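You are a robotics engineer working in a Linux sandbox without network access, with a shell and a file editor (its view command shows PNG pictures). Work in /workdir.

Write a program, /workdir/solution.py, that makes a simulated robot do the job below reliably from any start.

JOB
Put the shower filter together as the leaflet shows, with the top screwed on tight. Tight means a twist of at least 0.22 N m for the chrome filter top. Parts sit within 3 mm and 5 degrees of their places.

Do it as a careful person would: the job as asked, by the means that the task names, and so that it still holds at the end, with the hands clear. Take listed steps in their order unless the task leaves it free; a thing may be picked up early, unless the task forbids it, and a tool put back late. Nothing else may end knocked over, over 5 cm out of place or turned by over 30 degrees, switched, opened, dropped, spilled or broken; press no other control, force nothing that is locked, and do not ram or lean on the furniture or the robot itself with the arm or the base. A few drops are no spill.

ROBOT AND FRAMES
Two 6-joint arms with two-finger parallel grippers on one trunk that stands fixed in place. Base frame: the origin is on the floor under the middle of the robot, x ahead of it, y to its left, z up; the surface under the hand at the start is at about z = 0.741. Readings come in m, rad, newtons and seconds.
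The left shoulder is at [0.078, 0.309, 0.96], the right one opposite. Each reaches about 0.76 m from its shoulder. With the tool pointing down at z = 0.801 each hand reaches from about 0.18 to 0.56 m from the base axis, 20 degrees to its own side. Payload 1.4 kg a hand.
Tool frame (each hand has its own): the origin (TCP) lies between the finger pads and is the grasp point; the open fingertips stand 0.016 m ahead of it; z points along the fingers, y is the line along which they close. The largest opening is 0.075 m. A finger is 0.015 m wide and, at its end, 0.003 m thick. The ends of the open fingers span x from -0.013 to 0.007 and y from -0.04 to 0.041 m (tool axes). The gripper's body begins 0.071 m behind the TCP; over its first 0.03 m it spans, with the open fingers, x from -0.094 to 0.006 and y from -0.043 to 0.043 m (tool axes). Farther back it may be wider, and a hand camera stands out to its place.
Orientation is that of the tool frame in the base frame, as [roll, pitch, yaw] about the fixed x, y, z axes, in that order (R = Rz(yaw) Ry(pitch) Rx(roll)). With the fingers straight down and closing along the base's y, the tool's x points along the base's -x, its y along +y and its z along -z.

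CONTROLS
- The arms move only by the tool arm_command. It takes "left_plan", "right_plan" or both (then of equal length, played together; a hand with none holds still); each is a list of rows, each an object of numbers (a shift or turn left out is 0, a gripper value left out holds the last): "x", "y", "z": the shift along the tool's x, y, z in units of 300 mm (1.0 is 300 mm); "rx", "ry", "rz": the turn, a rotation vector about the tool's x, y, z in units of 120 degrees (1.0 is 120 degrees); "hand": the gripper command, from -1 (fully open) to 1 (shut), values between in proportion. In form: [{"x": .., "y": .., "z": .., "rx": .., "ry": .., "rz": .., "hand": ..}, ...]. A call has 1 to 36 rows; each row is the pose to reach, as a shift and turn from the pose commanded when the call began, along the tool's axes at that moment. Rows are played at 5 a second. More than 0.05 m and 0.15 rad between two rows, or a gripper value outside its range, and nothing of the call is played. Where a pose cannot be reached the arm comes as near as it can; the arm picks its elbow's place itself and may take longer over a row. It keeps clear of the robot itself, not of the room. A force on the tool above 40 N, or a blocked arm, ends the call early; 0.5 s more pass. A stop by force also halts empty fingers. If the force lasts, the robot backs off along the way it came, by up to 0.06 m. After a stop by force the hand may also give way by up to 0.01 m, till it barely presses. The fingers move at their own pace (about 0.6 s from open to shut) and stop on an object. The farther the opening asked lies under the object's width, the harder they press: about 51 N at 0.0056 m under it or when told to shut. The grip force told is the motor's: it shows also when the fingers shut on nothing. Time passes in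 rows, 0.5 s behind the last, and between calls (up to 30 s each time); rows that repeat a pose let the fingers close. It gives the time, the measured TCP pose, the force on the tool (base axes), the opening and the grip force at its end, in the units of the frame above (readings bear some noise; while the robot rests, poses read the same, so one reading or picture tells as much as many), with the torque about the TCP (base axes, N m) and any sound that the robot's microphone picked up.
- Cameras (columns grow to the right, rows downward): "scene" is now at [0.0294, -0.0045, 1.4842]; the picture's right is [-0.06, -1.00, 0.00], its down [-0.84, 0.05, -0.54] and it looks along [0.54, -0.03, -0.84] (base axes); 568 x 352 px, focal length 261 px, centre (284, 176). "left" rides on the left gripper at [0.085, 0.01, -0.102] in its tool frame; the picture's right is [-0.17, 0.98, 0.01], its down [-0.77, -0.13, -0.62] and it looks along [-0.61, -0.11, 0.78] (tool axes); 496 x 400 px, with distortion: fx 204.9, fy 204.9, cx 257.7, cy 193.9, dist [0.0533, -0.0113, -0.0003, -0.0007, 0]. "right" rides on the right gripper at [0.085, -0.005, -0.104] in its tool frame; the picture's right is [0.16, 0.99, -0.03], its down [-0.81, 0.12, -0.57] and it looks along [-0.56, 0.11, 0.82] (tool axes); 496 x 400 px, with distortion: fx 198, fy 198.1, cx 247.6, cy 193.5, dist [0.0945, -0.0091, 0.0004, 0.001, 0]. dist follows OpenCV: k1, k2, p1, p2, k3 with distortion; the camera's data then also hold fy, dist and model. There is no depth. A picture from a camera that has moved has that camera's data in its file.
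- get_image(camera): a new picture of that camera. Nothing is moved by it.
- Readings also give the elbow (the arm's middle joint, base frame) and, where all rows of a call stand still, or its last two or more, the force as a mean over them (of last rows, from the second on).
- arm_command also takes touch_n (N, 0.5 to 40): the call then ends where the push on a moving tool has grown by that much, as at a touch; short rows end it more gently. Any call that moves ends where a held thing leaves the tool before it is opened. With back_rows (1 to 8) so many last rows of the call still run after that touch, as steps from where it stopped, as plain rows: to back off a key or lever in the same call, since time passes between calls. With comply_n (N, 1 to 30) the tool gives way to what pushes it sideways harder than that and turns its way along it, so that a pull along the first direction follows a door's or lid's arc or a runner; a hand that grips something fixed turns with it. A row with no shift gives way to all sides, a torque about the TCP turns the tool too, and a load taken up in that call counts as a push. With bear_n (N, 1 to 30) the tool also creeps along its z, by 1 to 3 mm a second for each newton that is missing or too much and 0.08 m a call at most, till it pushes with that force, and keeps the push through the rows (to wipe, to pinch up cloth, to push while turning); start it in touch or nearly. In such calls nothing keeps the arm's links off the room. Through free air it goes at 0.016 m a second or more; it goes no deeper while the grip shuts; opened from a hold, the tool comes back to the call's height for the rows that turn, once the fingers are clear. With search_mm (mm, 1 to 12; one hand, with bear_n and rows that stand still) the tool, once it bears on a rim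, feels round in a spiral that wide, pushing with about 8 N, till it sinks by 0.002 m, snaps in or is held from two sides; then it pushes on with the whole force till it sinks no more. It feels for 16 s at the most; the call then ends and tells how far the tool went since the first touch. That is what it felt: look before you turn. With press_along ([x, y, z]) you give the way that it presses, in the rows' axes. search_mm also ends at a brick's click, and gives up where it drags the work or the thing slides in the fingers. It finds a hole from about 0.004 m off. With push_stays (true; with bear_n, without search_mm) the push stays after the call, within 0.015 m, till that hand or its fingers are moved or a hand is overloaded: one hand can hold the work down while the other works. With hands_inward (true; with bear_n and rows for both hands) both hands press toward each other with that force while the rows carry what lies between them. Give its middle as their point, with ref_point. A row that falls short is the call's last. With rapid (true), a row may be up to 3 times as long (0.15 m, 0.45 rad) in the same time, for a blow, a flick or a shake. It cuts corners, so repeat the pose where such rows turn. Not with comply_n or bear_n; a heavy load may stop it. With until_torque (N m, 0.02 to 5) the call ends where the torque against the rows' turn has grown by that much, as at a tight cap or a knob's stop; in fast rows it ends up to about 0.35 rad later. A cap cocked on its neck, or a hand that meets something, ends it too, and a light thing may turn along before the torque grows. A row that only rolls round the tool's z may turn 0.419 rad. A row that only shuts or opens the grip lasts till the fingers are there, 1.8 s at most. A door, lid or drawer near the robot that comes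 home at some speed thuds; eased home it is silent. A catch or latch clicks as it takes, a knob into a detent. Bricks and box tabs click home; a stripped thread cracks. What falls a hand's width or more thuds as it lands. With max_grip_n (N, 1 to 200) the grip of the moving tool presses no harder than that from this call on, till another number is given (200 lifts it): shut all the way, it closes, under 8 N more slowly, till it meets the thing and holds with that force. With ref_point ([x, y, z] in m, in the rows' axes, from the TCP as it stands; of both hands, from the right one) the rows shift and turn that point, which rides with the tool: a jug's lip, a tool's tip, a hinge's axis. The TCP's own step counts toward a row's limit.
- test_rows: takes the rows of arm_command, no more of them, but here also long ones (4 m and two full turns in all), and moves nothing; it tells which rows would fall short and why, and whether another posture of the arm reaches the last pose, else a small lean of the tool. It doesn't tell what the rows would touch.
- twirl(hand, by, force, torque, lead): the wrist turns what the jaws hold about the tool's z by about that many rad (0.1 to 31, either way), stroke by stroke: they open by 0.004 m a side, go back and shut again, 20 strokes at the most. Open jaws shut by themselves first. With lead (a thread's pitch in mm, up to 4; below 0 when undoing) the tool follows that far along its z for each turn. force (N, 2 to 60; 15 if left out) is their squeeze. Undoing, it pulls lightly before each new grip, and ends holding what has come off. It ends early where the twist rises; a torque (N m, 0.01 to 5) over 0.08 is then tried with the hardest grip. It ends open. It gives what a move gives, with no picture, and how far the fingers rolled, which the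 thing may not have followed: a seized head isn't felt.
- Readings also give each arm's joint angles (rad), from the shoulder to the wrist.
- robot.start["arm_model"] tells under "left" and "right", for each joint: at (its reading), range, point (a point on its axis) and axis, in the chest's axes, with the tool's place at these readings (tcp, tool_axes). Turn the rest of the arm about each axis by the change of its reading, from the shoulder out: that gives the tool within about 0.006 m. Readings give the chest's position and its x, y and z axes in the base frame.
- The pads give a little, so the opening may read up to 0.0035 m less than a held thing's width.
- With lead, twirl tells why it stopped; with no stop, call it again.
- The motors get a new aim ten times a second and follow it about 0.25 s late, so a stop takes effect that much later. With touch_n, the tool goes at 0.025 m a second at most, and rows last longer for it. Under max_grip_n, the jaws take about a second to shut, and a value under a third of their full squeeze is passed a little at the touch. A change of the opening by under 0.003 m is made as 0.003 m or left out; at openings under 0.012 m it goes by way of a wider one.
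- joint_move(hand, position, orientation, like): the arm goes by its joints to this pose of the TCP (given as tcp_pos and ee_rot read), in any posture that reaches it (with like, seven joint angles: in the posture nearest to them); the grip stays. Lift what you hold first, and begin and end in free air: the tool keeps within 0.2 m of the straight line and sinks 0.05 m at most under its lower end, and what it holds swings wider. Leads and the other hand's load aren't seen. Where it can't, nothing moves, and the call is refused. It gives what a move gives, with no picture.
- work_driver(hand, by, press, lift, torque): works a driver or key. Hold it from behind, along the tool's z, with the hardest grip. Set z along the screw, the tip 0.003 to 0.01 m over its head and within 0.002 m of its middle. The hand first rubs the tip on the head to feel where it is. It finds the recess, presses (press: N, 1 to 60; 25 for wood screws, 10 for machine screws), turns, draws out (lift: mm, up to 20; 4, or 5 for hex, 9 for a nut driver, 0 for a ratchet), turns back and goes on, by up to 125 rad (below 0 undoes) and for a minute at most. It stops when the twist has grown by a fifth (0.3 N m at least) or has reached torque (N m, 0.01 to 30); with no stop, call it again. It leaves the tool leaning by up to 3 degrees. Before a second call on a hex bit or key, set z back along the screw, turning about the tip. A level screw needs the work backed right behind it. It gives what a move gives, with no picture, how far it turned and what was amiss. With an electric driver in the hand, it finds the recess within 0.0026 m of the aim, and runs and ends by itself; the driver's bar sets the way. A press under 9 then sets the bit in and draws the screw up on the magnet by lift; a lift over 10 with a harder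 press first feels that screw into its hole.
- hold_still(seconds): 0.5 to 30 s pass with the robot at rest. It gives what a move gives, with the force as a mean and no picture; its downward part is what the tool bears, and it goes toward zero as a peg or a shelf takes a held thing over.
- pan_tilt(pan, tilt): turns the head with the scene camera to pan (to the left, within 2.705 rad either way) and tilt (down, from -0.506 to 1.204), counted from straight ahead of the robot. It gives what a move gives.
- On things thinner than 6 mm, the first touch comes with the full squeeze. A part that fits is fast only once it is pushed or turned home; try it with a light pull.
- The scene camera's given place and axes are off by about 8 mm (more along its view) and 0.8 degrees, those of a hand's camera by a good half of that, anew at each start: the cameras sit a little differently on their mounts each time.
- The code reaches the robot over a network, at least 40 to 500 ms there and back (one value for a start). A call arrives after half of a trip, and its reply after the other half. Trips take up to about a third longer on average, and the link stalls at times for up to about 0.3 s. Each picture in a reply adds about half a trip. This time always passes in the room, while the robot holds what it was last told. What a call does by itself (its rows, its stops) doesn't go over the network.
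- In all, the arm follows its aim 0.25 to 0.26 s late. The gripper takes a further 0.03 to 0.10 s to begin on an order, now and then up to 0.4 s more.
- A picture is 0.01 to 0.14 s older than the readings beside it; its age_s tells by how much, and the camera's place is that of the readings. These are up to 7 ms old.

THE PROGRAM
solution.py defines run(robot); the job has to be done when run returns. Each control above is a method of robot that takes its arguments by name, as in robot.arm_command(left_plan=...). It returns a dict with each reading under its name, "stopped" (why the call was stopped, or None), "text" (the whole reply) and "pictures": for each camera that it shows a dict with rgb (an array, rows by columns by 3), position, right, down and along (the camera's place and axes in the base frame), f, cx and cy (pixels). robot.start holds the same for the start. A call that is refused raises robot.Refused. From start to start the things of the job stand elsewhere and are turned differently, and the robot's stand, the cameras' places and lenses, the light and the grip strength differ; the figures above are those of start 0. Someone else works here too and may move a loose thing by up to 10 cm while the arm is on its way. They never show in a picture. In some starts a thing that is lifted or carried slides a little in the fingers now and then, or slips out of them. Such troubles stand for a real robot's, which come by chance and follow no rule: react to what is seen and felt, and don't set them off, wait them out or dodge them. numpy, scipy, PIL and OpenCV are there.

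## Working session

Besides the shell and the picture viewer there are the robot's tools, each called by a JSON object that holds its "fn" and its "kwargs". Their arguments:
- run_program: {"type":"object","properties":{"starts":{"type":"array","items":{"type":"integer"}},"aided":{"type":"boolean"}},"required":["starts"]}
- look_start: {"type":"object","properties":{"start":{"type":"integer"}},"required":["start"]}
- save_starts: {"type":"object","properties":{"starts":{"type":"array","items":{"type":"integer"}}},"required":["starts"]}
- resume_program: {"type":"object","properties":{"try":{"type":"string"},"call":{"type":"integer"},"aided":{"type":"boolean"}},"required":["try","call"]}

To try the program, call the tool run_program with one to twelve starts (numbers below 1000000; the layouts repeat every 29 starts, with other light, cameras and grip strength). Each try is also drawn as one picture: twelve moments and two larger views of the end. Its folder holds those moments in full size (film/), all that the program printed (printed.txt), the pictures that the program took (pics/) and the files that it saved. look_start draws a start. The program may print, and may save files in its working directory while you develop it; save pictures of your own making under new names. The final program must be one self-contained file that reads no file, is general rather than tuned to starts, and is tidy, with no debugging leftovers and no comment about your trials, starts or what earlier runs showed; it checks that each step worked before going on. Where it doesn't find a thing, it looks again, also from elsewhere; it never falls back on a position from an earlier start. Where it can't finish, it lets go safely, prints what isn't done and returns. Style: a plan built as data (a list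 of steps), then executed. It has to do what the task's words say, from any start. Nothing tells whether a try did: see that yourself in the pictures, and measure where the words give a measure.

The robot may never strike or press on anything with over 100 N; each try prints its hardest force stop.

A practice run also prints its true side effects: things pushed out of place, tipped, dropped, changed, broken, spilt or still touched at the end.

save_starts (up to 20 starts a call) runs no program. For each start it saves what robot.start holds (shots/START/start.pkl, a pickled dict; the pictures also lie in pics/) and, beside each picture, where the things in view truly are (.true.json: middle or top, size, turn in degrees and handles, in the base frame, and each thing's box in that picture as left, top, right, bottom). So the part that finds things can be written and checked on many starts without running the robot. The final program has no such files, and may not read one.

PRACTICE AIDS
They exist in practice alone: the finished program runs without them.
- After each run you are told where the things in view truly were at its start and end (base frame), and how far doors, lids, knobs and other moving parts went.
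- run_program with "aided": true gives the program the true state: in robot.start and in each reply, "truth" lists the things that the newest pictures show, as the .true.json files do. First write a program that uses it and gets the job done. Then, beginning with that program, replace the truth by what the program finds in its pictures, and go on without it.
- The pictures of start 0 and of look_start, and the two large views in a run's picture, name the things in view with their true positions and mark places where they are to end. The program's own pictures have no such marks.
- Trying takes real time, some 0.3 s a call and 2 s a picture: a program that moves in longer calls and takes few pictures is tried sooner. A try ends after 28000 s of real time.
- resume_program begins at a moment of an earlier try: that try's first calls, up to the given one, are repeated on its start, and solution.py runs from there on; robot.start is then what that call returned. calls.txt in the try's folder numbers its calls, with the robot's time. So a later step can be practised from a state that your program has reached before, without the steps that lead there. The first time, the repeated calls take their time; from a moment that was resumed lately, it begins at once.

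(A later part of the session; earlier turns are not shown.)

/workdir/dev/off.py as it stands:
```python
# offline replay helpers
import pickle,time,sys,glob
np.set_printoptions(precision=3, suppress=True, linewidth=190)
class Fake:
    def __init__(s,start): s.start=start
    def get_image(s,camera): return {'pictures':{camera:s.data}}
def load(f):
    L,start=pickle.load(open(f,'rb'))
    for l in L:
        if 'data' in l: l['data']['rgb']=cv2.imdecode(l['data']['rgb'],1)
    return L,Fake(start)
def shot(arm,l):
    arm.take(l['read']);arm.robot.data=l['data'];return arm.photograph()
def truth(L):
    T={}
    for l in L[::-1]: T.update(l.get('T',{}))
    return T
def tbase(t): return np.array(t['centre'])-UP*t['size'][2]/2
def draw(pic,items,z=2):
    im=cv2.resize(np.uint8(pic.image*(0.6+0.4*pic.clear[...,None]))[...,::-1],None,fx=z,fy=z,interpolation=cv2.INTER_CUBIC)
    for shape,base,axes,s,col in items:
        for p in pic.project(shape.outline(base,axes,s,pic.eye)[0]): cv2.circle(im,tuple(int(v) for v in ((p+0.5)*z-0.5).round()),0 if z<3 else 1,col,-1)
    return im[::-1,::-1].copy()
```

```bash
cd /workdir && cat src/f_*.py src/b_*.py
```

```text
# ---------------------------------------------------------------- what is where

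TILE = 0.05
TILES = np.array([(x, y, 0) for x in np.arange(0.26, 0.69, TILE) for y in np.arange(-0.5, 0.51, TILE)])
TRAY_FLOOR, TRAY_RIM = 6.2 * MM, 13.1 * MM
ARM_REACH = 0.64    # over the table, from the shoulder
SLACK = 0.008       # how far from its known place a part may show
JOINT_PLAY = 0.003  # rad, anew in each picture
KEPT = [0, 1, 2, 3, 4]  # a round part's turn about its own axis tells nothing


@dataclass(eq=False)
class Spot:
    """Where a part stands or lies until something moves it."""
    base: np.ndarray
    axes: np.ndarray
    level: float  # its likely height over the table
    doubt: float  # of that height
    seen: int = 0  # in so many pictures

    @property
    def tilt(self):
        return tilt_of(self.axes)


class Sighting:
    """A match, kept in the camera's axes."""

    def __init__(self, spot, part, match, picture, scale):
        self.spot, self.trust = spot, 1.0
        ray = (match.base - picture.eye) @ picture.axes
        plumb, askew = (UP, 1) if spot.tilt else (match.axes[:, 2], 0.015)
        self.ray, self.axis = ray / scale, plumb @ picture.axes
        pixel = length(ray) / picture.focal[0]
        stretch = ray * (0.004 + (0.6 if part.tint else 0.2) * pixel / (part.shape.radius * MM))
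        both = block_diag(picture.axes, picture.axes)
        self.noise = both.T @ match.spread @ both + block_diag(
            np.outer(stretch, stretch) + (0.4 * pixel) ** 2 * UPRIGHT, askew ** 2 * UPRIGHT)


class World:
    """The parts' places and size, the table's height and the arms' flaws, all fitted to the pictures so far."""

    def __init__(self, arms):
        self.arms, self.parts = arms, dict(PARTS)
        self.scale, self.table = 1.02, NOMINAL_TABLE
        self.spots, self.views = {}, []

    def size(self, nominal):
        return nominal * self.scale * MM

    def new_spot(self, name, base, axes=UPRIGHT):
        """The foot stands on the table. The others start in trays, but once moved may be anywhere."""
        if tilt_of(axes) > 0.11:
            spot = Spot(base, axes, self.size(self.parts[name].shape.drop(tilt_of(axes))), 6 * MM)
        elif name != "foot" and any(name in sightings for _, _, sightings in self.views):
            spot = Spot(base, UPRIGHT, TRAY_FLOOR, 6 * MM)
        else:
            spot = Spot(base, UPRIGHT, {"foot": 0, "washer": TRAY_RIM}.get(name, TRAY_FLOOR), 0.5 * MM)
        self.spots[name] = spot

    def obstacles(self, but=None):
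        """The parts as upright cylinders around them: the middle of the upper face, and the radius."""
        for name, spot in self.spots.items():
            if name != but:
                points = spot.base + self.size(self.parts[name].shape.hull) @ spot.axes.T
                middle = points[:, :2].mean(0)
                yield np.r_[middle, points[:, 2].max()], length(points[:, :2] - middle).max()

    def room(self, points, but=None):
        """The least distance of these points from the parts."""
        return min((np.maximum(length((points - top)[:, :2]) - radius, points[:, 2] - top[2]).min()
                    for top, radius in self.obstacles(but)), default=1)

    def headroom(self, points):
        """How far these points could sink before one of them comes near a part or a tray."""
        floor = np.full(len(points), self.table + TRAY_RIM)
        for top, radius in self.obstacles():
            floor = np.maximum(floor, top[2] * (length((points - top)[:, :2]) < radius + 0.018))
        return (points[:, 2] - floor).min()

    def look(self, arm, wanted=()):
        """Take a picture and learn from it. Gives the names of the parts in it, and the picture.

        Wanted parts that aren't where they were are sought all over the table.
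        """
        picture, sightings = arm.photograph(), {}
        for other in self.arms:
            if other is not arm and picture.shows(other.pose()[0]):
                other.hide_in(picture)
        if arm.load:
            self.check_load(arm, picture)
        clear = picture.clear.copy()
        earlier = sum(view[0] is arm for view in self.views)
        slack = max(0.032 / (1 + earlier), SLACK)
        for name, part in self.parts.items():
            match = self.track(name, picture, slack, arm)
            if not match and name in wanted:
                match = self.scan(name, [picture], slack, 0.75)
            if match:
                picture.hide(part.shape.outline(match.base, match.axes, self.scale, picture.eye)[0])
                if not sightings:
                    self.views.append((arm, arm.joints, sightings))
                sightings[name] = Sighting(self.spots[name], part, match, picture, self.scale)
                self.spots[name].seen += 1
                if earlier < 2:
                    self.adjust(picture)
        if sightings:
            self.adjust(picture)
        picture.clear = clear
        return set(sightings), picture

    def track(self, name, picture, slack, arm):
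        """The match of a part that is still where it was, or None."""
        part, spot = self.parts[name], self.spots.get(name)
        if not spot or not picture.shows(spot.base):
            return None
        enough = 0.35 if part.tint else 0.55
        if spot.tilt or part.mark and length(spot.base - arm.pose()[0]) < 0.07:  # in its own shade or the hand's
            part, enough = part.colourless(), 0.45
        poses = [(spot.base, turn(yaw * UP) @ spot.axes) for yaw in ((-0.1, 0, 0.1) if spot.tilt else (0,))]
        match = picture.search(part, self.scale, poses, 1.5 * slack, slack)
        if spot.tilt and match.merit > enough:
            spot.axes = match.axes
        return match if match.merit > enough else None

    def resting(self, name, match, slack):
        """Whether a match has the part in reach on the table or a tray, and not inside another part."""
        shape, tilt = self.parts[name].shape, tilt_of(match.axes)
        height = match.base[2] - self.size(shape.drop(tilt)) - self.table
        apart = self.room(match.base[None], name) > (-5 * MM if name == "washer" else self.size(shape.radius) / 3)
        near = min(length((match.base - arm.pivots[0])[:2]) for arm in self.arms) < ARM_REACH
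        return apart and near and abs(height - TRAY_FLOOR) < 0.012 + slack

    def scan(self, name, pictures, slack, enough):
        """Seek a standing part all over the table and note where it is; gives its match, or None."""
        best, tiles = None, TILES + (self.table + TRAY_FLOOR) * UP
        for picture in pictures:
            poses = [(tile, UPRIGHT) for tile in tiles if picture.shows(tile) and unit(picture.eye - tile)[2] > 0.4]
            match = poses and picture.search(self.parts[name], self.scale, poses, TILE / 2, slack)
            if match and self.resting(name, match, slack + SLACK):
                merit = match.merit * (1 if match.shown > 0.75 and tilt_of(match.axes) < 0.1 + 2 * slack else 0.7)
                if merit > enough:
                    best, enough = match, merit
        if best:
            self.new_spot(name, best.base)
        return best

    def changes(self, before, after):
        """The few places on the table where two pictures from the head differ most."""
        change = np.log((after.image + 20) / (before.image + 20))
        change = length(cv2.GaussianBlur(change, (0, 0), 1.2) - cv2.GaussianBlur(change, (0, 0), 30))
        places = np.array([(x, y, self.table + 0.025)
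                           for x in np.arange(0.2, 0.72, 0.01) for y in np.arange(-0.48, 0.48, 0.01)])
        strength = sample(cv2.GaussianBlur(change, (0, 0), 5), after.project(places))
        for _ in range(3):
            place = places[strength.argmax()]
            if strength.max() > 0.09:
                yield place
            strength[length(places - place) < 0.06] = 0

    def identify(self, name, place, pictures):
        """A part's likeliest pose near a place, however it lies: its mean merit in the pictures, and its best match."""
        part, leads, found = replace(self.parts[name], tumbled=True), [], []
        middle = self.size(np.average([z for _, z in part.shape.rings], weights=[r for r, _ in part.shape.rings]))
        for picture, tilt in itertools.product(pictures, np.radians(range(0, part.most_tilt + 1, 10))):
            yaws = np.linspace(0, 2 * np.pi, 1 + int(36 * np.sin(tilt)), endpoint=False)
            stances = [turn(yaw * UP) @ turn([0, tilt, 0]) for yaw in yaws]
            height = self.table + self.size(part.shape.drop(tilt) + 3)
            poses = [(np.r_[place[:2] - middle * axes[:2, 2], height], axes) for axes in stances]
            leads.append(picture.search(part, self.scale, poses, 0.035, 0))
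        for lead in sorted(leads, key=lambda lead: -lead.merit * self.resting(name, lead, SLACK))[:12]:
            matches = [picture.search(part, self.scale, [(lead.base, lead.axes)], SLACK, SLACK) for picture in pictures]
            merits = [match.merit * self.resting(name, match, SLACK / 2) for match in matches]
            found.append((np.mean(merits), matches[np.argmax(merits)]))
        return max(found, key=lambda entry: entry[0], default=(0, None))

    def hide(self, names, picture):
        for name, spot in self.spots.items():
            if name in names and picture.shows(spot.base):
                picture.hide(self.parts[name].shape.outline(spot.base, spot.axes, self.scale, picture.eye)[0])

    def check_load(self, arm, picture):
        """Measure how the load sits in the fingers: it can slide along the pads, mostly down, and swing."""
        load, (place, tool), clear = arm.load, arm.pose(), picture.clear.copy()
        part, scale = self.parts[load.name].colourless(), self.scale * load.squash
        pivot, (base, axes) = place - 5 * MM * tool[:, 0], load.pose(place, tool)
        if not part.shape.solids:  # the stack shows through it, and from close by drowns its lower rim
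            if self.room(base[None]) < 0.01:
                return
            self.hide(["foot"], picture)
        doubt = block_diag(0.15 * MM * tool.T, tool.T * [[0.002], [0.01], [0.002]])
        doubt[4, :3] = np.cross(doubt[4, 3:], base - pivot)
        down = unit(np.cross(tool[:, 1], np.cross(tool[:, 1], UP)))
        shifts, leads = patch(16 * MM, MM, np.cross(down, tool[:, 1]), down) + 7 * MM * down, []
        for angle in 0.05 * (np.arange(-16, 17) if part.shape.solids else np.arange(-3, 4)):
            swing = turn(angle * tool[:, 1])
            swung = pivot + swing @ (base - pivot)
            merits = picture.merit(part, swung, swing @ axes, scale, shifts) - length(shifts * [15, 15, 5])
            leads.append((merits.max() - 0.2 * abs(angle), swung + shifts[merits.argmax()], swing @ axes))
        stayed, moved = (picture.best_fit(part, scale, some, doubt) for some in ([(1, base, axes)], leads))
        margin = 0.12 + min(length(moved.axes[:, 2] - axes[:, 2]), 0.2)
        match = moved if moved.merit > stayed.merit + margin else stayed
        if match.merit > 0.45:
            load.note(match.base, match.axes, place, tool)
        picture.clear = clear
        if part.shape.solids:
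            picture.hide(part.shape.outline(*load.pose(place, tool), scale, picture.eye)[0])

    def load_from_aside(self, arm, picture):
        """Where the base of an arm's load is, as the other hand's picture shows it."""
        load, (base, axes) = arm.load, arm.load.pose(*arm.pose())
        part, across = PARTS[load.name].colourless(), unit(np.cross(UP, base - picture.eye))
        if load.name == "washer":  # a finger hides most of its outline
            shifts, disc = patch(12 * MM, 0.4 * MM, across, UP), patch(part.shape.radius, 2.5) @ axes.T
            rise = part.shape.height / 2 + 0.12 * disc @ np.cross(across, UP)  # near lower edge to far upper edge
            points = base + self.size(disc + np.outer(rise, UP))[length(disc) < part.shape.radius + 1]
            return base + shifts[sample(picture.blueness(), picture.project(points + shifts[:, None])).sum(1).argmax()]
        if part.crispness > 0.6:
            match = picture.search(part, self.scale, [(base + z * MM * UP, axes) for z in range(-6, 7, 2)], 7 * MM, 0)
            return match.base if match.merit > 0.25 else base
        self.hide(["foot"], picture)  # a faint outline is only shifted, as it would take on any edges near it
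        shifts = patch(6 * MM, 0.5 * MM, across, UP)
        return base + shifts[(picture.merit(part, base, axes, self.scale, shifts) - 35 * length(shifts)).argmax()]

    def equations(self, arm, joints, sightings, columns):
        """For one picture: what its sightings miss by, how that changes with the unknowns, and their noise."""
        place, axes, hinges, pivots = arm.true_chain(joints)
        eye, facing = arm.camera(place, axes)
        both, levers = block_diag(facing, facing)[KEPT], arm.sag_levers(joints)[:, None]
        misses, slopes, noises = [], np.zeros((len(sightings), 5, columns[None].stop)), []
        for slope, sighting in zip(slopes, sightings.values()):
            ray = facing @ sighting.ray
            base = eye + self.scale * ray
            by_joint = np.c_[np.cross(hinges, base - pivots), hinges]
            by_mount = np.block([[axes.T, 0 * axes], [np.cross(axes.T, base - place), axes.T]])
            slope[:, columns[arm]] = np.vstack([by_joint, np.eye(3, 6), levers * by_joint[1:5], by_mount]).T[KEPT]
            slope[:3, columns[sighting.spot]] = -UPRIGHT
            slope[:3, columns[None].start] = ray
            misses.append(np.r_[sighting.spot.base - base, levelling(facing @ sighting.axis)][KEPT])
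            noises.append(both @ sighting.noise @ both.T / sighting.trust)
        return np.concatenate(misses), np.vstack(slopes), noises

    def adjust(self, picture):
        """Refit everything by robust least squares, and put the latest picture's camera in its place."""
        spots = list(dict.fromkeys(s.spot for _, _, sightings in self.views for s in sightings.values()))
        ends = np.cumsum([0] + [len(FLAW_GUESS)] * len(self.arms) + [3] * len(spots) + [2])
        columns = {key: slice(a, b) for key, a, b in zip([*self.arms, *spots, None], ends, ends[1:])}
        unknown = np.eye(ends[-1])
        for arm in self.arms:
            arm.play = np.zeros(6)
        for _ in range(3):
            priors = [(unknown[-2], 1.02 - self.scale, 0.05), (unknown[-1], NOMINAL_TABLE - self.table, 0.006)]
            for arm in self.arms:
                priors += zip(unknown[columns[arm]], FLAW_GUESS - arm.flaws, FLAW_DOUBT)
            for spot in spots:
                miss = self.table + spot.level - spot.base[2]
                priors.append((unknown[columns[spot]][2] - unknown[-1], miss, spot.doubt))
            slope, miss, doubt = map(np.array, zip(*priors))
            normal, pull, pictures = slope.T / doubt ** 2 @ slope, slope.T / doubt ** 2 @ miss, []
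            for arm, joints, sightings in self.views:
                miss, slope, noises = self.equations(arm, joints, sightings, columns)
                by_play = slope[:, columns[arm]][:, OFFSETS] * JOINT_PLAY
                weight = np.linalg.inv(block_diag(*noises) + by_play @ by_play.T)
                normal, pull = normal + slope.T @ weight @ slope, pull + slope.T @ weight @ miss
                pictures.append((sightings, miss, slope, noises, weight))
            change = np.linalg.solve(normal, pull)
            for sightings, miss, slope, noises, weight in pictures:
                strain = weight @ (miss - slope @ change)
                for sighting, noise, own in zip(sightings.values(), noises, strain.reshape(-1, 5)):
                    sighting.trust = 1 / (1 + (own @ noise @ own / sighting.trust / 15) ** 2)
            for each in self.arms:
                each.flaws = each.flaws + change[columns[each]]
            for spot in spots:
                spot.base = spot.base + change[columns[spot]]
            self.scale, self.table = self.scale + change[-2], self.table + change[-1]
        arm.play = JOINT_PLAY * by_play.T @ strain
        picture.eye, picture.axes = arm.camera(*arm.pose())


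# ---------------------------------------------------------------- the parts

FOOTING = 22  # mm: no part stands on less than this radius


@dataclass
class Shape:
    """A round body, in mm at nominal size, with its base at height 0."""
    rings: list   # edges: (radius, height)
    walls: list   # cylinders seen in silhouette: (radius, bottom, top)
    solids: list  # tubes that hide what is behind them: (bore, radius, bottom, top)

    @property
    def radius(self):
        return max(r for r, _ in self.rings)

    @property
    def height(self):
        return max(z for _, z in self.rings)

    @property
    def hull(self):
        return np.vstack([r * circle(8) + z * UP for r, z in self.rings + [(FOOTING, 0)]])

    def drop(self, tilt):
        """How far its lowest point is under its base at this tilt."""
        return (self.hull @ [np.sin(tilt), 0, -np.cos(tilt)]).max()

    def carrying(self, other, level):
        return Shape(self.rings + [(r, z + level) for r, z in other.rings],
                     self.walls + [(r, a + level, b + level) for r, a, b in other.walls],
                     self.solids + [(i, r, a + level, b + level) for i, r, a, b in other.solids])

    def outline(self, base, axes, scale, eye, gap=2.5):
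        """Points and tangents of the edges that show from the eye."""
        eye = (eye - base) @ axes / (scale * MM)
        points, tangents = [], []
        for radius, z in self.rings:
            around = circle(max(12, int(2 * np.pi * radius / gap)))
            points.append(radius * around + z * UP)
            tangents.append(np.cross(UP, around))
        for (radius, bottom, top), side in itertools.product(self.walls, (1, -1)):
            angle = np.arctan2(eye[1], eye[0]) + side * np.arccos(min(1, radius / length(eye[:2])))
            z = np.arange(bottom + gap / 2, top, gap)[:, None]
            points.append(radius * turn(angle * UP)[:, 0] + z * UP)
            tangents.append(np.ones_like(z) * side * UP)
        points, tangents = np.vstack(points), np.vstack(tangents)
        ray, shown = eye - points, np.ones(len(points), bool)
        closest = -(points * ray)[:, :2].sum(1) / length(ray[:, :2]) ** 2
        for bore, radius, bottom, top in self.solids:
            enter, leave = np.sort((np.array([[bottom + 0.3], [top - 0.3]]) - points[:, 2]) / ray[:, 2], 0).clip(0)
            off_axis = [length((points + t[:, None] * ray)[:, :2]) for t in (closest.clip(enter, leave), enter, leave)]
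            shown &= (leave <= enter) | (off_axis[0] > radius - 0.3) | (np.maximum(*off_axis[1:]) < bore)
        return base + points[shown] @ axes.T * scale * MM, tangents[shown] @ axes.T


@dataclass
class Part:
    shape: Shape
    width: float       # between the fingers, mm
    fingertips: float  # their height over the part's base, mm
    squeeze: float     # N
    crispness: float   # how well its outline scores when it is in plain view
    mark: tuple = ()   # a ring of one colour on it: radius, height, shares of the room's white
    tint: float = 0    # of clear plastic: the share of red that it takes out of what lies behind it
    bands: tuple = ()  # of the whole filter: the heights of the three cartridges' middles
    most_tilt: int = 90  # degrees: beyond this it can't lie, or looks the same as with less
    tumbled: bool = False  # sought in any stance

    def colourless(self):
        return replace(self, mark=(), tint=0)


def cartridge(colour):
    shape = Shape([(22.2, 21.3), (6.3, 21.3), (22.2, 0)], [(22.2, 0, 21.3)], [(0, 22.2, 0, 21.3)])
    return Part(shape, 44.4, 7, 14, 0.68, (14, 21.3, colour))


PARTS = {  # the plainest first: what has been found is kept out of the later searches
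    "washer": Part(Shape([(26, 4.8), (6.6, 4.8), (26, 0)], [], [(0, 26, 0, 4.8)]),
                   52.2, -4.5, 4, 0.68, (15, 4.8, (0.16, 0.35, 0.68))),
    "mineral": cartridge((0.8, 0.45, 0.2)),
    "carbon": cartridge((0.2, 0.2, 0.2)),
    "cotton": cartridge((1.4, 1.4, 1.37)),
    "foot": Part(Shape([(30, 28), (30, 17), (4.7, 104), (5.5, 92)], [(30, 17, 28), (5.5, 26, 103)],
                       [(27.5, 30, 17, 28), (0, 30, 17, 20), (0, 5.5, 20, 103)]), 11, 62, 40, 0.48, most_tilt=110),
    "top": Part(Shape([(9.25, 39), (14, 39), (29.2, 17), (29.5, 0), (27.3, 0), (5.5, 5.5)], [(29.5, 0, 17)],
                      [(27.6, 29.2, 0, 17), (0, 29.2, 5.5, 17), (0, 20, 17, 22), (0, 13.8, 17, 39)]),
                59, 5, 25, 0.45, (5, 39, (0.2, 0.2, 0.2)), most_tilt=180),
    "shell": Part(Shape([(26.5, 66), (24, 66), (26.5, 0), (24, 0)], [(26.5, 0, 66), (24, 0, 66)], []),
                  52.5, 18, 25, 0.27, tint=0.15),
}
CARTRIDGES = ("mineral", "cotton", "carbon")
CUP_FLOOR, CUP_RIM, ROD_TIP = 20.0, 28.0, 104.0  # mm over the foot's base
TOP_LOOSE, TOP_HOME = 92.0, 85.5                 # the top's base at the thread's start and end
```

```bash
cd /workdir && cat src/c_*.py; cat dev/build.sh; cat dev/dbg.py; cat dev/resume.py; cat dev/replay.py; ls runs | tail -15
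```

```text
# ---------------------------------------------------------------- pictures

def sample(image, pixels):
    flat = pixels.reshape(-1, pixels.shape[-2], 2).astype(np.float32)
    values = cv2.remap(image, flat, None, cv2.INTER_LINEAR, borderMode=cv2.BORDER_CONSTANT)
    return values.reshape(pixels.shape[:-1] + image.shape[2:])


@dataclass
class Match:
    """A shape's pose as fitted to a picture."""
    base: np.ndarray
    axes: np.ndarray
    spread: np.ndarray  # covariance of the shift of its base and of its turn
    shown: float        # share of the outline that is in view
    merit: float


class Picture:
    def __init__(self, data):
        self.image = cv2.GaussianBlur(np.asarray(data["rgb"], np.float32), (0, 0), 0.6)
        self.focal = np.array([data["f"], data.get("fy", data["f"])])
        self.centre = np.array([data["cx"], data["cy"]]) - 0.5
        self.lens = np.array(data.get("dist", np.zeros(5)), float)
        self.eye = np.array(data["position"], float)
        self.axes = frame([data["right"], data["down"], data["along"]])
        self.white = np.percentile(self.image, 97, axis=(0, 1))
        self.clear = np.pad(np.ones(np.array(self.image.shape[:2]) - 6, np.float32), 3)
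        gx, gy = (cv2.Sobel(self.image, cv2.CV_32F, *order) / 8 for order in ((1, 0), (0, 1)))
        xx, yy, xy = (gx * gx).mean(2), (gy * gy).mean(2), (gx * gy).mean(2)
        level = xx + yy + 25 + 0.5 * cv2.GaussianBlur(xx + yy, (0, 0), 2)
        self.edges = np.dstack([xx - yy, 2 * xy]) / level[..., None]

    def project(self, points):
        local = (points - self.eye) @ self.axes
        x, y = (np.clip(local[..., k] / np.maximum(local[..., 2], MM), -1.6, 1.6) for k in (0, 1))
        k1, k2, p1, p2, k3 = self.lens
        r = np.minimum(x * x + y * y, 2.2)  # beyond the picture's corners, the lens model would fold back
        gain = 1 + r * (k1 + r * (k2 + r * k3)) + 2 * (p1 * y + p2 * x)
        return np.stack([x * gain + p2 * r, y * gain + p1 * r], -1) * self.focal + self.centre

    def shows(self, point):
        return length(point - self.eye) < 0.55 and (abs(self.project(point) - self.centre) < self.centre + 15).all()

    def normals(self, points, tangents):
        pixels = self.project(points)
        return pixels, unit(self.project(points + 0.1 * MM * tangents) - pixels)[:, ::-1] * [1, -1]

    def hide(self, points):
        """Leave out of all searches what the hull of these points covers."""
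        hull = cv2.convexHull(self.project(points).round().astype(np.int32))
        cv2.fillConvexPoly(self.clear, hull, 0)
        cv2.polylines(self.clear, [hull], True, 0, 4)

    def blueness(self):
        """1 where the picture is deep blue, 0 where it is as dark as a finger, and -1 elsewhere."""
        red, _, blue = np.moveaxis(self.image / self.white, -1, 0)
        return np.float32((4 * (blue - red) / (blue + red + 0.12) - 0.3).clip(0, 1) - (4 * red - 0.9).clip(0, 1))

    def band_colours(self, heights, base, axes, scale, shifts=np.zeros((1, 3))):
        """The log colours on the near side of a stack's cartridges at these heights, and the first one's pixels."""
        side = unit(np.cross(axes[:, 2], self.eye - base))
        middles = 21 * np.cross(side, axes[:, 2]) + np.outer(heights, axes[:, 2])
        points = base + (middles[:, None, None] + np.outer((-9, -3, 3, 9), side)) * scale * MM + shifts[:, None]
        return np.log(sample(self.image, self.project(points)) + 10), self.project(points[0])

    def likeness(self, part, base, axes, scale, shifts):
        """How well the colours suit the part at each of the shifts, from 0 to 1."""
        if part.mark and (self.eye - base) @ axes[:, 2] > (part.mark[1] + 25) * MM:
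            radius, height, colour = part.mark
            pixels = self.project(base + (radius * circle(10) + height * UP) @ axes.T * scale * MM + shifts[:, None])
            seen = (sample(self.image, pixels) / self.white).clip(0.1)
            light = (seen.mean(-1, keepdims=True) / np.mean(colour)).clip(0.5, 1.3)
            wrong = np.log((seen / light + 0.25) / np.add(colour, 0.25))
            good = np.exp(-(wrong.std(-1) / 0.26) ** 6 - (wrong.mean(-1) / 0.36) ** 6)
        elif part.tint:
            wall = Shape([], [np.mean(part.shape.walls, 0)], [])
            points, tangents = wall.outline(base, axes, scale, self.eye, gap=5)
            pixels, across = self.project(points + shifts[:, None]), 3.2 * self.normals(points, tangents)[1]
            step = np.log((sample(self.image, pixels + across) + 10) / (sample(self.image, pixels - across) + 10))
            good = (1.3 * np.exp(-((step @ [-1, 0.6, 0.4] - part.tint) / 0.125) ** 6)).clip(0, 1)
        elif part.bands and axes[2, 2] < 0.5 and abs(unit(self.eye - base) @ axes[:, 2]) < 0.8:
            (mineral, cotton, carbon), pixels = self.band_colours(part.bands, base, axes, scale, shifts)
            good = np.where(((cotton - carbon).mean(-1) > 0.1) & ((mineral - cotton) @ [1, 0, -1] > 0.05), 1, 0.5)
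        else:
            return np.ones(len(shifts))
        clear = sample(self.clear, pixels)
        return (good * clear).sum(1) / np.maximum(clear.sum(1), 0.4 * clear.shape[1])

    def merit(self, part, base, axes, scale, shifts=np.zeros((1, 3))):
        """About 1 where the part is, far less elsewhere."""
        pose = base, axes, scale, shifts
        return self.scores(part, *pose) / part.crispness * self.likeness(part, *pose)

    def scores(self, part, base, axes, scale, shifts):
        """How well the outline lies along edges at each of the shifts; where it runs double, it counts once."""
        points, tangents = part.shape.outline(base, axes, scale, self.eye, gap=4)
        x, y = self.normals(points, tangents)[1].T
        pattern = np.c_[x * x - y * y, 2 * x * y]
        if part.tumbled:  # rings that show edge-on would else suit any straight edge
            pattern -= pattern.mean(0)
        flat = unit(points - self.eye) * length(points - self.eye).mean()
        weight = 1 / np.exp(-(cdist(flat, flat) / (2.8 * MM)) ** 2).sum(1)
        pixels = self.project(points + shifts[:, None])
        along = np.einsum("spk,pk->sp", sample(self.edges, pixels), pattern)
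        clear = sample(self.clear, pixels) * weight
        return (along * clear).sum(1) / np.maximum(clear.sum(1), 0.7 * weight.sum())

    def nearest_edges(self, pixels, normals, reach, shade=None):
        """Offset along each normal to the nearest edge, and its weight; shade picks one kind of edge."""
        ticks = np.arange(-np.ceil(2 * reach) - 1, np.ceil(2 * reach) + 1.01, 0.5)
        line = pixels[:, None] + ticks[:, None] * normals[:, None]
        sideways = (normals[:, ::-1] * [1, -1])[:, None]
        profile = sum(sample(self.image, line + k * sideways) for k in (-1, 0, 1)) / 3
        step = profile[:, 2:] - profile[:, :-2]
        size = np.sqrt((step * step).mean(-1)) if shade is None else np.maximum(step @ shade, 0)
        before, here, after = size[:, :-2], size[:, 1:-1], size[:, 2:]
        ticks = ticks[2:-2]
        offset = ticks + 0.25 * (after - before) / np.maximum(2 * here - before - after, 1e-6)
        merit = ((here >= before) & (here > after)) * np.sqrt(here) * np.exp(-0.5 * (ticks / reach) ** 2)
        best = np.arange(len(pixels)), merit.argmax(1)
        found = merit[best] > 0
        return np.where(found, offset[best], 0), found * here[best] ** 2 / (here[best] ** 2 + 25)

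    def fit_points(self, points, tangents, pivot, doubt, reaches, shade=None):
        """The shift and turn about the pivot that lay these points onto edges; the rows of doubt are likely ones."""
        move, firmness = np.zeros(6), np.linalg.inv(doubt.T @ doubt)
        for reach in reaches:
            rotation = turn(move[3:])
            arms = (points - pivot) @ rotation.T
            moved = pivot + move[:3] + arms
            pixels, normals = self.normals(moved, tangents @ rotation.T)
            shown = sample(self.clear, pixels) > 0.9
            offset, weight = self.nearest_edges(pixels, normals, reach, shade)
            weight *= shown
            slope = np.stack([((self.project(moved + 1e-4 * e) - pixels) * normals).sum(1) / 1e-4 for e in UPRIGHT], 1)
            slope = np.c_[slope, np.cross(arms, slope)]
            miss = offset
            for tolerance in (1, 0.6, 0.4, 0.3):
                weighted = slope.T * weight / (1 + (miss / (tolerance * reach)) ** 2)
                spread = np.linalg.inv(weighted @ slope + firmness)
                change = spread @ (weighted @ offset - firmness @ move)
                miss = offset - slope @ change
            move += change
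        return move, spread, shown.mean()

    def fit(self, part, base, axes, scale, doubt):
        """Fit a part whose outline lies within a few pixels of where this pose has it."""
        for reaches in ((2.5, 1.5), (1.2, 1)):
            points, tangents = part.shape.outline(base, axes, scale, self.eye)
            move, spread, shown = self.fit_points(points, tangents, base, doubt, reaches)
            base, axes = base + move[:3], turn(move[3:]) @ axes
        return Match(base, axes, spread, shown, self.merit(part, base, axes, scale)[0])

    def best_fit(self, part, scale, leads, doubt=np.diag(np.repeat([0.015, 0.07], 3))):
        """The best that can be made of some leads: (merit, base, axes)."""
        leads = sorted(leads, key=lambda lead: -lead[0])[:4]
        return max((self.fit(part, base, axes, scale, doubt) for _, base, axes in leads), key=lambda m: m.merit)

    def search(self, part, scale, poses, radius, depth):
        """The best match within a radius beside, and a depth over or under, one of some poses (base, axes)."""
        leads = []
        for centre, axes in poses:
            ray = centre - self.eye
            shifts = patch(radius, 1.6 * length(ray) / self.focal[0])
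            layers = round(depth / max(abs(ray[2]), 0.08) / 0.04)
            bases = [centre + ray * 0.04 * layer for layer in range(-layers, layers + 1)]
            merits = np.array([self.merit(part, base, axes, scale, shifts) for base in bases])
            layer, shift = np.unravel_index(merits.argmax(), merits.shape)
            leads.append((merits.max(), bases[layer] + shifts[shift], axes))
        return self.best_fit(part, scale, leads)


cd /workdir; cat src/[a-h]_*.py > dev/core.py; cat dev/core.py dev/dbg.py > solution.py; python3 -m py_compile solution.py


# ================= development only
import time;T0=time.time();LOG=[];TR=open('trace.txt','w');S={}
np.set_printoptions(precision=1, suppress=True, linewidth=200)
def tr(*a): print(' '.join(' '.join(map(str,(S['spy'].n,)+a)).replace('[ ','[').split()).replace('[ ','[').replace(' ]',']'),file=TR,flush=True)
class Spy:
    def __init__(s,robot): s.r=robot;s.last=robot.start;s.T={};s.fresh=set();s.note(robot.start);s.n=0
    def note(s,r):
        if 'truth' in r: s.fresh=set()
        for t in r.get('truth',[]):
            for k in ('foot','washer','mineral','cotton','carbon','shell','top','leaflet','blue cartridge tray','green filter tray'):
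                if k in t['name']:
                    o=s.T.get(k);s.T[k]=t;s.fresh.add(k);j=S.get('job')
                    if o and j and k in j.world.spots and any(j.world.spots[k] is x.spot for v in j.world.views for x in v[2].values()) and not(k in j.levels) and (length(np.subtract(o['centre'],t['centre']))>0.008 or abs(o['tilt']-t['tilt'])>8): tr('  MOVED',k,o['centre'],t['centre'],'t',t['tilt'])
    def __getattr__(s,n):
        a=getattr(s.r,n)
        if n in('start','Refused'): return a
        def f(**k):
            s.n+=1;r=a(**k)
            if n=='get_image':
                s.note(r);d=dict(r['pictures'][k['camera']]);d['rgb']=cv2.imencode('.png',np.asarray(d['rgb']))[1]
                LOG.append(dict(n=s.n,cam=k['camera'],data=d,T=dict(s.T),seen=set(s.fresh),read={k:v for k,v in s.last.items() if k not in('pictures','text','truth','arm_model')}))
            elif 'clock' in r:
                s.last=r
                for l in r['text'].split('\n'):
                    if not l.startswith(('stops so','left_','right_','clock','chest','head','left joints','right joints')): tr('  >',l[:220])
            return r
        return f
def wrap(cls,name,after=None,before=None):
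    old=getattr(cls,name)
    def new(self,*a,**k):
        if before: before(self,*a,**k)
        r=old(self,*a,**k)
        if after: after(self,r,*a,**k)
        return r
    setattr(cls,name,new)
def pname(part):
    c=[k for k,v in PARTS.items() if v.shape is part.shape]
    return c[0] if c else 'stack'
def on_fit(p,m,part,scale,leads,*a):
    if S.get('off'): return
    LOG[-1].setdefault('fits',[]).append(dict(name=pname(part),px=p.project(part.shape.outline(m.base,m.axes,scale,p.eye)[0]),merit=m.merit,shown=m.shown,base=m.base,axes=m.axes,eye=p.eye,cam=p.axes,scale=scale,white=p.white))
wrap(Picture,'best_fit',on_fit)
def fits(only=None): return ' '.join('%s%d'%(f['name'][:3],f['merit']*100) for f in LOG[-1].get('fits',[]) if not only or f['name'] in only)
def rel(w,arm):
    T=S['spy'].T;o=''
    if arm.load:
        b,ax=arm.load.pose(*arm.pose());n=arm.load.name;o=' L%s op%.1f'%(arm.load.base*1000,arm.opening*1000)+(' q%.3f'%arm.load.squash if n=='washer' else '')+' t%.1f'%np.degrees(length(levelling(ax[:,2])))
        if n in T: o+='/T%s'%T[n]['tilt']
        if 'foot' in w.spots:
            e=b-w.spots['foot'].base
            if length(e[:2])<0.03:
                o+=' est %s'%(e*1000)
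                if {n,'foot'}<=S['spy'].fresh: o+=' true %s ft%s'%(np.r_[np.subtract(T[n]['centre'],T['foot']['centre'])[:2],T[n]['centre'][2]-T[n]['size'][2]/2-T['foot']['foot_top_z'][0]]*1000,T['foot']['tilt'])
    return o
def on_look(w,r,arm,wanted=()): S.get('quiet') or tr('   look',arm.hand[0],fits(list(wanted)+['stack']*('foot' in wanted)+([arm.load.name,'stack'] if arm.load else [])),'s%.3f'%w.scale,rel(w,arm))
wrap(World,'look',on_look)
wrap(Arm,'reach',lambda a,r,*x,**k:tr('   reach',r*1000,a.trim*1000))
wrap(Arm,'shut',lambda a,r,*x:tr('   shut %.1f'%(a.opening*1000),S['spy'].last[a.hand+'_finger_force']))
wrap(Arm,'roll',lambda a,r,*x,**k:tr('   q6 %.2f lag %.0f tq %.2f'%(a.joints[5],a.lag()[5]*1000,a.twist()),(a.pose()[0]-x[0])*1000,S['spy'].last[a.hand+'_wrist_force'],'%.1f'%(a.opening*1000)))
wrap(Arm,'rise',lambda a,r,h:tr('   rise',(a.pose()[0]-S['p0'])*1000),lambda a,h:S.update(p0=a.pose()[0]))
wrap(World,'check_load',before=lambda w,arm,p:LOG[-1].update(load=(arm.load.name,arm.load.base,arm.load.axes)))
for _n in ('lift','put','align','lower','inspect','stroke','hold_cup','wrench','recover'): wrap(Job,_n,before=lambda j,*a,_n=_n:tr(' ',_n,*[x for x in a if isinstance(x,str)]))
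def on_id(w,r,name,place,pics):
    T=S['spy'].T.get(name);m=r[1];tr('  ident',name,place[:2]*1000,len(pics),'m%d'%(r[0]*100),*([m.base*1000,'t%d'%np.degrees(tilt_of(m.axes))] if m else []),*(['T',np.array(T['centre'])*1000,'t%d'%T['tilt']] if T else []))
    S['off']=0;LOG[-1]['ident']=(name,place,[(p.eye,p.axes,p.white,np.packbits(p.clear>0)) for p in pics],w.table,w.scale,{k:(s.base,s.axes) for k,s in w.spots.items()},dict(S['job'].levels))
wrap(World,'identify',on_id,lambda *a:S.update(off=1))
wrap(Job,'thread',lambda j,r,arm:tr('  threaded',r))
wrap(Job,'gap',lambda j,r,arm,level:(S.update(quiet=0),tr('   gap',' '.join('%s%d'%(f['name'][:3],f['merit']*100) for l in LOG[-2:] for f in l.get('fits',[]) if f['name'] in(arm.load.name,'foot','stack')),'see',(j.world.size(level)*UP-r)*1000,rel(j.world,arm))),lambda *a:S.update(quiet=1))
def tsay(*names):
    T=S['spy'].T
    return ' '.join('%s%s t%s y%s'%(n[:3],np.r_[np.subtract(T[n]['centre'],T['foot']['centre'] if n!='foot' else 0)[:2],T[n]['foot_top_z'][0]-(T['foot']['foot_top_z'][0] if n!='foot' else 0)]*1000,T[n]['tilt'],T[n]['yaw']) for n in names if n in T and 'foot' in T)
wrap(Job,'level_seen',lambda j,r,name,e:tr('  level',name,r,'seat',j.seat(name),tsay(name,'foot')))
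wrap(Job,'stroke',lambda j,r:tr('  stroked',r,tsay('top','foot')))
LAGS=[]
def on_send(a,r,poses,*x,**k):
    q=a.joints;Q=[]
    for p in poses[::-1]: q=a.solve(*p,q,free=True)[0];Q.append(q)
    LAGS.append((S['spy'].n,a.hand,np.array(Q[::-1]),a.joints,a.levers(a.joints),a.load and a.load.name))
wrap(Arm,'send',on_send)
_carry=carry_out
def save(job):
    import pickle,copy
    rb=job.robot;bf=job.before;job.before=None;job.robot=job.left.robot=job.right.robot=None
    def plain(o,memo={}):
        if isinstance(o,(Job,Arm,World,Spot,Sighting,Load,Part,Shape)):
            if id(o) not in ids: ids[id(o)]=None;ids[id(o)]=(type(o).__name__,plain(vars(o)))
            return ('@',id(o))
        if isinstance(o,dict): return {k:plain(v) for k,v in o.items()}
        if isinstance(o,(list,tuple)): return type(o)(plain(v) for v in o)
        return o
    ids={};root=plain(job);S.setdefault('states',{})[S['spy'].n]=pickle.dumps((root,ids));job.robot=job.left.robot=job.right.robot=rb;job.before=bf
def carry_out(job,what,*a):
    tr('STEP',what,'clock %.0f'%S['spy'].last['clock'],'real %.0f'%(time.time()-T0));S['job']=job;save(job);return _carry(job,what,*a)
_init=Setback.__init__
Setback.__init__=lambda s,*a:(_init(s,*a),S.update(quiet=0),tr('  SETBACK',*a,tsay(*[n for n in PARTS if n in a[0]])))[0]
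_run=run
def resumed(robot):
    import pickle,base64,zlib
    root,ids=pickle.loads(zlib.decompress(base64.b64decode(STATE)));made={}
    def build(o):
        if isinstance(o,tuple) and len(o)==2 and isinstance(o[0],str) and o[0]=='@':
            if o[1] not in made:
                c,d=ids[o[1]];made[o[1]]=x=object.__new__(globals()[c]);vars(x).update(build(d))
            return made[o[1]]
        if isinstance(o,dict): return {k:build(v) for k,v in o.items()}
        if isinstance(o,(list,tuple)): return type(o)(build(v) for v in o)
        return o
    job=S['job']=build(root);job.robot=job.left.robot=job.right.robot=robot;robot.n=FROM
    for x in made.values():
        if isinstance(x,Spot) and not hasattr(x,'axes'): x.axes=UPRIGHT
    job.world.parts=dict(PARTS);job.setbacks=0;job.before=job.last_touch=None;S['states']={}
    if job.levels: job.note_level('washer',job.levels['washer'])
    exec(PATCH,{**globals(),'job':job})
    for step in PLAN[FIRST:LAST]:
        if not carry_out(job,*step): print('not done');return
def run(robot):
    import pickle,time
    S['spy']=robot=Spy(robot);t=time.time()
    try: (resumed if 'STATE' in globals() else _run)(robot)
    finally:
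        tr('END',tsay(*PARTS),'scale %.3f'%S['job'].world.scale,'true %.3f'%(robot.T['foot']['size'][2]/.104) if 'foot' in robot.T else '','real %.0f cpu %.0f'%(time.time()-t,time.process_time()))
        pickle.dump((LOG,{k:v for k,v in robot.start.items() if k!='pictures'}),open('log.pkl','wb'));pickle.dump(S['states'],open('states.pkl','wb'));pickle.dump(LAGS,open('lags.pkl','wb'));TR.close()
# resume.py RUN CALL FIRST [LAST] [PATCH]
import sys,pickle,zlib,base64,os
os.system('sh dev/build.sh');a=sys.argv+['99',''][len(sys.argv)-4:]
s=pickle.load(open(f"runs/{a[1].replace('_','_start')}/states.pkl",'rb'))[int(a[2])]
open('solution.py','a').write(f"STATE={base64.b64encode(zlib.compress(s))!r}\nFROM={a[2]};FIRST={a[3]};LAST={a[4]};PATCH={a[5]!r}\n")
# replay.py RUN_S LASTPIC [SLIP_AFTER_PIC..]: feed an unaided try's pictures to the program
exec(open('dev/core.py').read());exec(open('dev/off.py').read());import json;np.set_printoptions(precision=1)
tag=sys.argv[1];files=[f for f in sorted(glob.glob('runs/'+tag.replace('_','_start')+'/pics/*.png')) if 0<int(f.split('/')[-1][:3])<=int(sys.argv[2])];slips=set(map(int,sys.argv[3:]));T=[]
class Rb(Fake):
    Refused=OSError;n=0
    def pan_tilt(s,**k): pass
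    def get_image(s,camera):
        if not files or camera not in files[0]: raise SystemExit(print('stop at',s.n,camera))
        f=files.pop(0);s.n=int(f.split('/')[-1][:3]);d=json.load(open(f[:-3]+'json'));d['rgb']=cv2.imread(f)[...,::-1].copy();return {'pictures':{camera:d}}
rb=Rb(pickle.load(open(f'shots/{tag[4:]}/start.pkl','rb')))
def send(a,poses,opening=None,**k):
    for p in poses[::3]+poses[-1:]: a.joints=a.solve(*p,a.joints)[0]
    a.command=poses[-1]
    if opening: a.opening=opening
    if a.load and rb.n in slips: slips.discard(rb.n);a.load=None;raise Setback('slipped')
Arm.send=send;Arm.reset=lambda a:send(a,[a.rest_pose()])
Job.grip=lambda j,a,w,s:setattr(a,'opening',j.world.size(w)*0.985)
_a=World.load_from_aside
def aside(w,arm,p):
    b,ax=arm.load.pose(*arm.pose());r=_a(w,arm,p);sh=PARTS[arm.load.name].shape;u,v=(p.project(b)*6).astype(int)
    T.append(draw(p,[(sh,r,ax,w.scale*arm.load.squash,(0,0,255))],6)[::-1,::-1][v-110:v+110,u-170:u+170].copy());cv2.putText(T[-1],str(rb.n),(3,20),0,.7,(0,0,255),2);return r
World.load_from_aside=aside
def thread(j,arm):
    while len(files)>1 and j.other(arm).hand in files[1]: print(rb.n,-j.gap(arm,ROD_TIP)*1000,'l%d'%(lean_around(arm.load.axes[:,2])*57.3),end='; ')
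    raise SystemExit
Job.thread=thread
try: run(rb)
finally: T+=[T[0]*0]*(-len(T)%4);cv2.imwrite(f'view/{tag}.png',np.vstack([np.hstack(T[i:i+4]) for i in range(0,len(T),4)]))
062_start3009
062_start3011
062_start3012
063_start3016
063_start3017
063_start3018
063_start3020
063_start3021
063_start3022
063_start3024
063_start3025
063_start3027
063_start3029
063_start3042
063_start3044
```

```bash
cd /workdir && cat runs/063_start3029/printed.txt; echo; cat runs/063_start3024/printed.txt; grep -n "reach" runs/063_start3024/calls.txt | head; wc -l runs/063_start3024/calls.txt runs/063_start3029/calls.txt; cat dev/pm.py; sh dev/build.sh
```

```text
stand the foot where both hands reach it: the foot is no longer where it was
put on the first cartridge: the left fingers didn't get the hold they should
put on the second cartridge: the mineral slipped out of the fingers
put on the shell: the shell won't go on in this grip
put on the shell: the foot is no longer where it was
put on the shell: the foot doesn't stand
put on the shell: the foot doesn't stand
put on the shell: the foot doesn't stand
put on the shell: the foot doesn't stand
put on the shell: the foot doesn't stand
put on the shell: the foot doesn't stand
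Not done: put on the shell; put on the top; run the top down its thread; tighten the top; stand the filter on the table; take the hands away

put on the top: the top isn't in its place
put on the top: a pose is out of reach
put on the top: a pose is out of reach
put on the top: a pose is out of reach
put on the top: a pose is out of reach
put on the top: a pose is out of reach
The filter is together and its top is tight.
  622 runs/063_start3024/calls.txt
  597 runs/063_start3029/calls.txt
 1219 total
# pm.py RUN_S cols size n n n ... : montage of a try's pictures
import sys,glob,cv2,numpy as np
d='runs/'+sys.argv[1].replace('_','_start');c,s=int(sys.argv[2]),int(sys.argv[3]);T=[]
for n in sys.argv[4:]:
    f=glob.glob(f'{d}/pics/{int(n):03d}_*.png')[0];im=cv2.imread(f)
    im=cv2.resize(im[30:330,100:400],(s,s),interpolation=cv2.INTER_CUBIC);cv2.putText(im,f.split('/')[-1][:5],(4,18),0,0.6,(0,0,255),2);T.append(im)
T+=[T[0]*0]*(-len(T)%c)
cv2.imwrite('view/a.png',np.vstack([np.hstack(T[i:i+c]) for i in range(0,len(T),c)]))
```

{"fn": "run_program", "kwargs": {"starts": [3029,3024], "aided": true}}

```text
start 3029: the program crashed; ended at 532 s after 324 calls; force stops 0; side effects: none; picture: runs/065_start3029/film.png
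truly, at the start (base frame, m): chrome filter foot middle [0.514, -0.082, 0.795], turned -1.0 degrees; blue sealing washer middle [0.481, -0.175, 0.757], turned -103.0 degrees; carbon cartridge middle [0.646, 0.271, 0.758], turned 71.0 degrees; mineral cartridge middle [0.551, 0.263, 0.758], turned 91.0 degrees; cotton cartridge middle [0.545, 0.203, 0.758], turned -111.0 degrees; clear filter shell middle [0.546, -0.194, 0.781], turned -35.0 degrees; chrome filter top middle [0.436, -0.247, 0.766], turned -54.0 degrees; green filter tray middle [0.5, -0.227, 0.747], turned -110.0 degrees
truly, at the end (base frame, m): chrome filter foot middle [0.321, -0.003, 0.795], turned 22.0 degrees; blue sealing washer middle [0.321, -0.003, 0.763], turned -19.0 degrees; carbon cartridge middle [0.321, -0.003, 0.777], turned 1.0 degrees; mineral cartridge middle [0.321, -0.003, 0.799], turned -10.0 degrees; cotton cartridge middle [0.321, -0.003, 0.822], turned -155.0 degrees; clear filter shell middle [0.321, -0.002, 0.8], turned 1.0 degrees; chrome filter top middle [0.321, -0.013, 0.859], turned -14.0 degrees; green filter tray middle [0.5, -0.227, 0.747], turned -110.0 degrees; blue cartridge tray middle [0.606, 0.213, 0.747], turned -92.0 degrees
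put on the first cartridge: something is in the way of the left fingers
put on the top: the top isn't in its place
Traceback (most recent call last):
  File "solution.py", line 1695, in run
    try: (resumed if 'STATE' in globals() else _run)(robot)
         ~~~~~~~~~~~~~~~~~~~~~~~~~~~~~~~~~~~~~~~~~~~^^^^^^^
  File "solution.py", line 1569, in run
    if not carry_out(job, *step):
           ~~~~~~~~~^^^^^^^^^^^^
  File "solution.py", line 1669, in carry_out
    tr('STEP',what,'clock %.0f'%S['spy'].last['clock'],'real %.0f'%(time.time()-T0));S['job']=job;save(job);return _carry(job,what,*a)
                                                                                                                   ~~~~~~^^^^^^^^^^^^^
  File "solution.py", line 1559, in carry_out
    action(job, *details)
    ~~~~~~^^^^^^^^^^^^^^^
  File "solution.py", line 1467, in add
    if not lost or self.level_seen(name, seat, enough=0.57 if name == "top" else 0.42) is None:
                   ~~~~~~~~~~~~~~~^^^^^^^^^^^^^^^^^^^^^^^^^^^^^^^^^^^^^^^^^^^^^^^^^^^^
  File "solution.py", line 1609, in new
    if after: after(self,r,*a,**k)
              ~~~~~^^^^^^^^^^^^^^^
TypeError: <lambda>() got an unexpected keyword argument 'enough'

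start 3024: the program crashed; ended at 176 s after 80 calls; force stops 0; side effects: none; picture: runs/065_start3024/film.png
truly, at the start (base frame, m): chrome filter foot middle [0.425, -0.063, 0.787], turned -137.0 degrees; blue sealing washer middle [0.464, -0.221, 0.749], turned 77.0 degrees; carbon cartridge middle [0.618, 0.212, 0.751], turned 146.0 degrees; mineral cartridge middle [0.531, 0.196, 0.751], turned -127.0 degrees; cotton cartridge middle [0.557, 0.095, 0.751], turned -48.0 degrees; clear filter shell middle [0.567, -0.256, 0.774], turned -145.0 degrees; chrome filter top middle [0.443, -0.311, 0.759], turned -72.0 degrees; green filter tray middle [0.496, -0.281, 0.74], turned -103.0 degrees
truly, at the end (base frame, m): chrome filter foot middle [0.336, 0.004, 0.787], turned -119.0 degrees; blue sealing washer middle [0.441, -0.143, 0.743], turned 81.0 degrees; carbon cartridge middle [0.618, 0.212, 0.751], turned 146.0 degrees; mineral cartridge middle [0.531, 0.196, 0.751], turned -127.0 degrees; cotton cartridge middle [0.557, 0.095, 0.751], turned -48.0 degrees; clear filter shell middle [0.567, -0.256, 0.774], turned -145.0 degrees; chrome filter top middle [0.442, -0.311, 0.759], turned -72.0 degrees; green filter tray middle [0.496, -0.281, 0.74], turned -103.0 degrees; blue cartridge tray middle [0.588, 0.139, 0.74], turned -87.0 degrees
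put in the washer: the washer slipped out of the fingers
Traceback (most recent call last):
  File "solution.py", line 1695, in run
    try: (resumed if 'STATE' in globals() else _run)(robot)
         ~~~~~~~~~~~~~~~~~~~~~~~~~~~~~~~~~~~~~~~~~~~^^^^^^^
  File "solution.py", line 1569, in run
    if not carry_out(job, *step):
           ~~~~~~~~~^^^^^^^^^^^^
  File "solution.py", line 1669, in carry_out
    tr('STEP',what,'clock %.0f'%S['spy'].last['clock'],'real %.0f'%(time.time()-T0));S['job']=job;save(job);return _carry(job,what,*a)
                                                                                                                   ~~~~~~^^^^^^^^^^^^^
  File "solution.py", line 1559, in carry_out
    action(job, *details)
    ~~~~~~^^^^^^^^^^^^^^^
  File "solution.py", line 1467, in add
    if not lost or self.level_seen(name, seat, enough=0.57 if name == "top" else 0.42) is None:
                   ~~~~~~~~~~~~~~~^^^^^^^^^^^^^^^^^^^^^^^^^^^^^^^^^^^^^^^^^^^^^^^^^^^^
  File "solution.py", line 1609, in new
    if after: after(self,r,*a,**k)
              ~~~~~^^^^^^^^^^^^^^^
TypeError: <lambda>() got an unexpected keyword argument 'enough'
```

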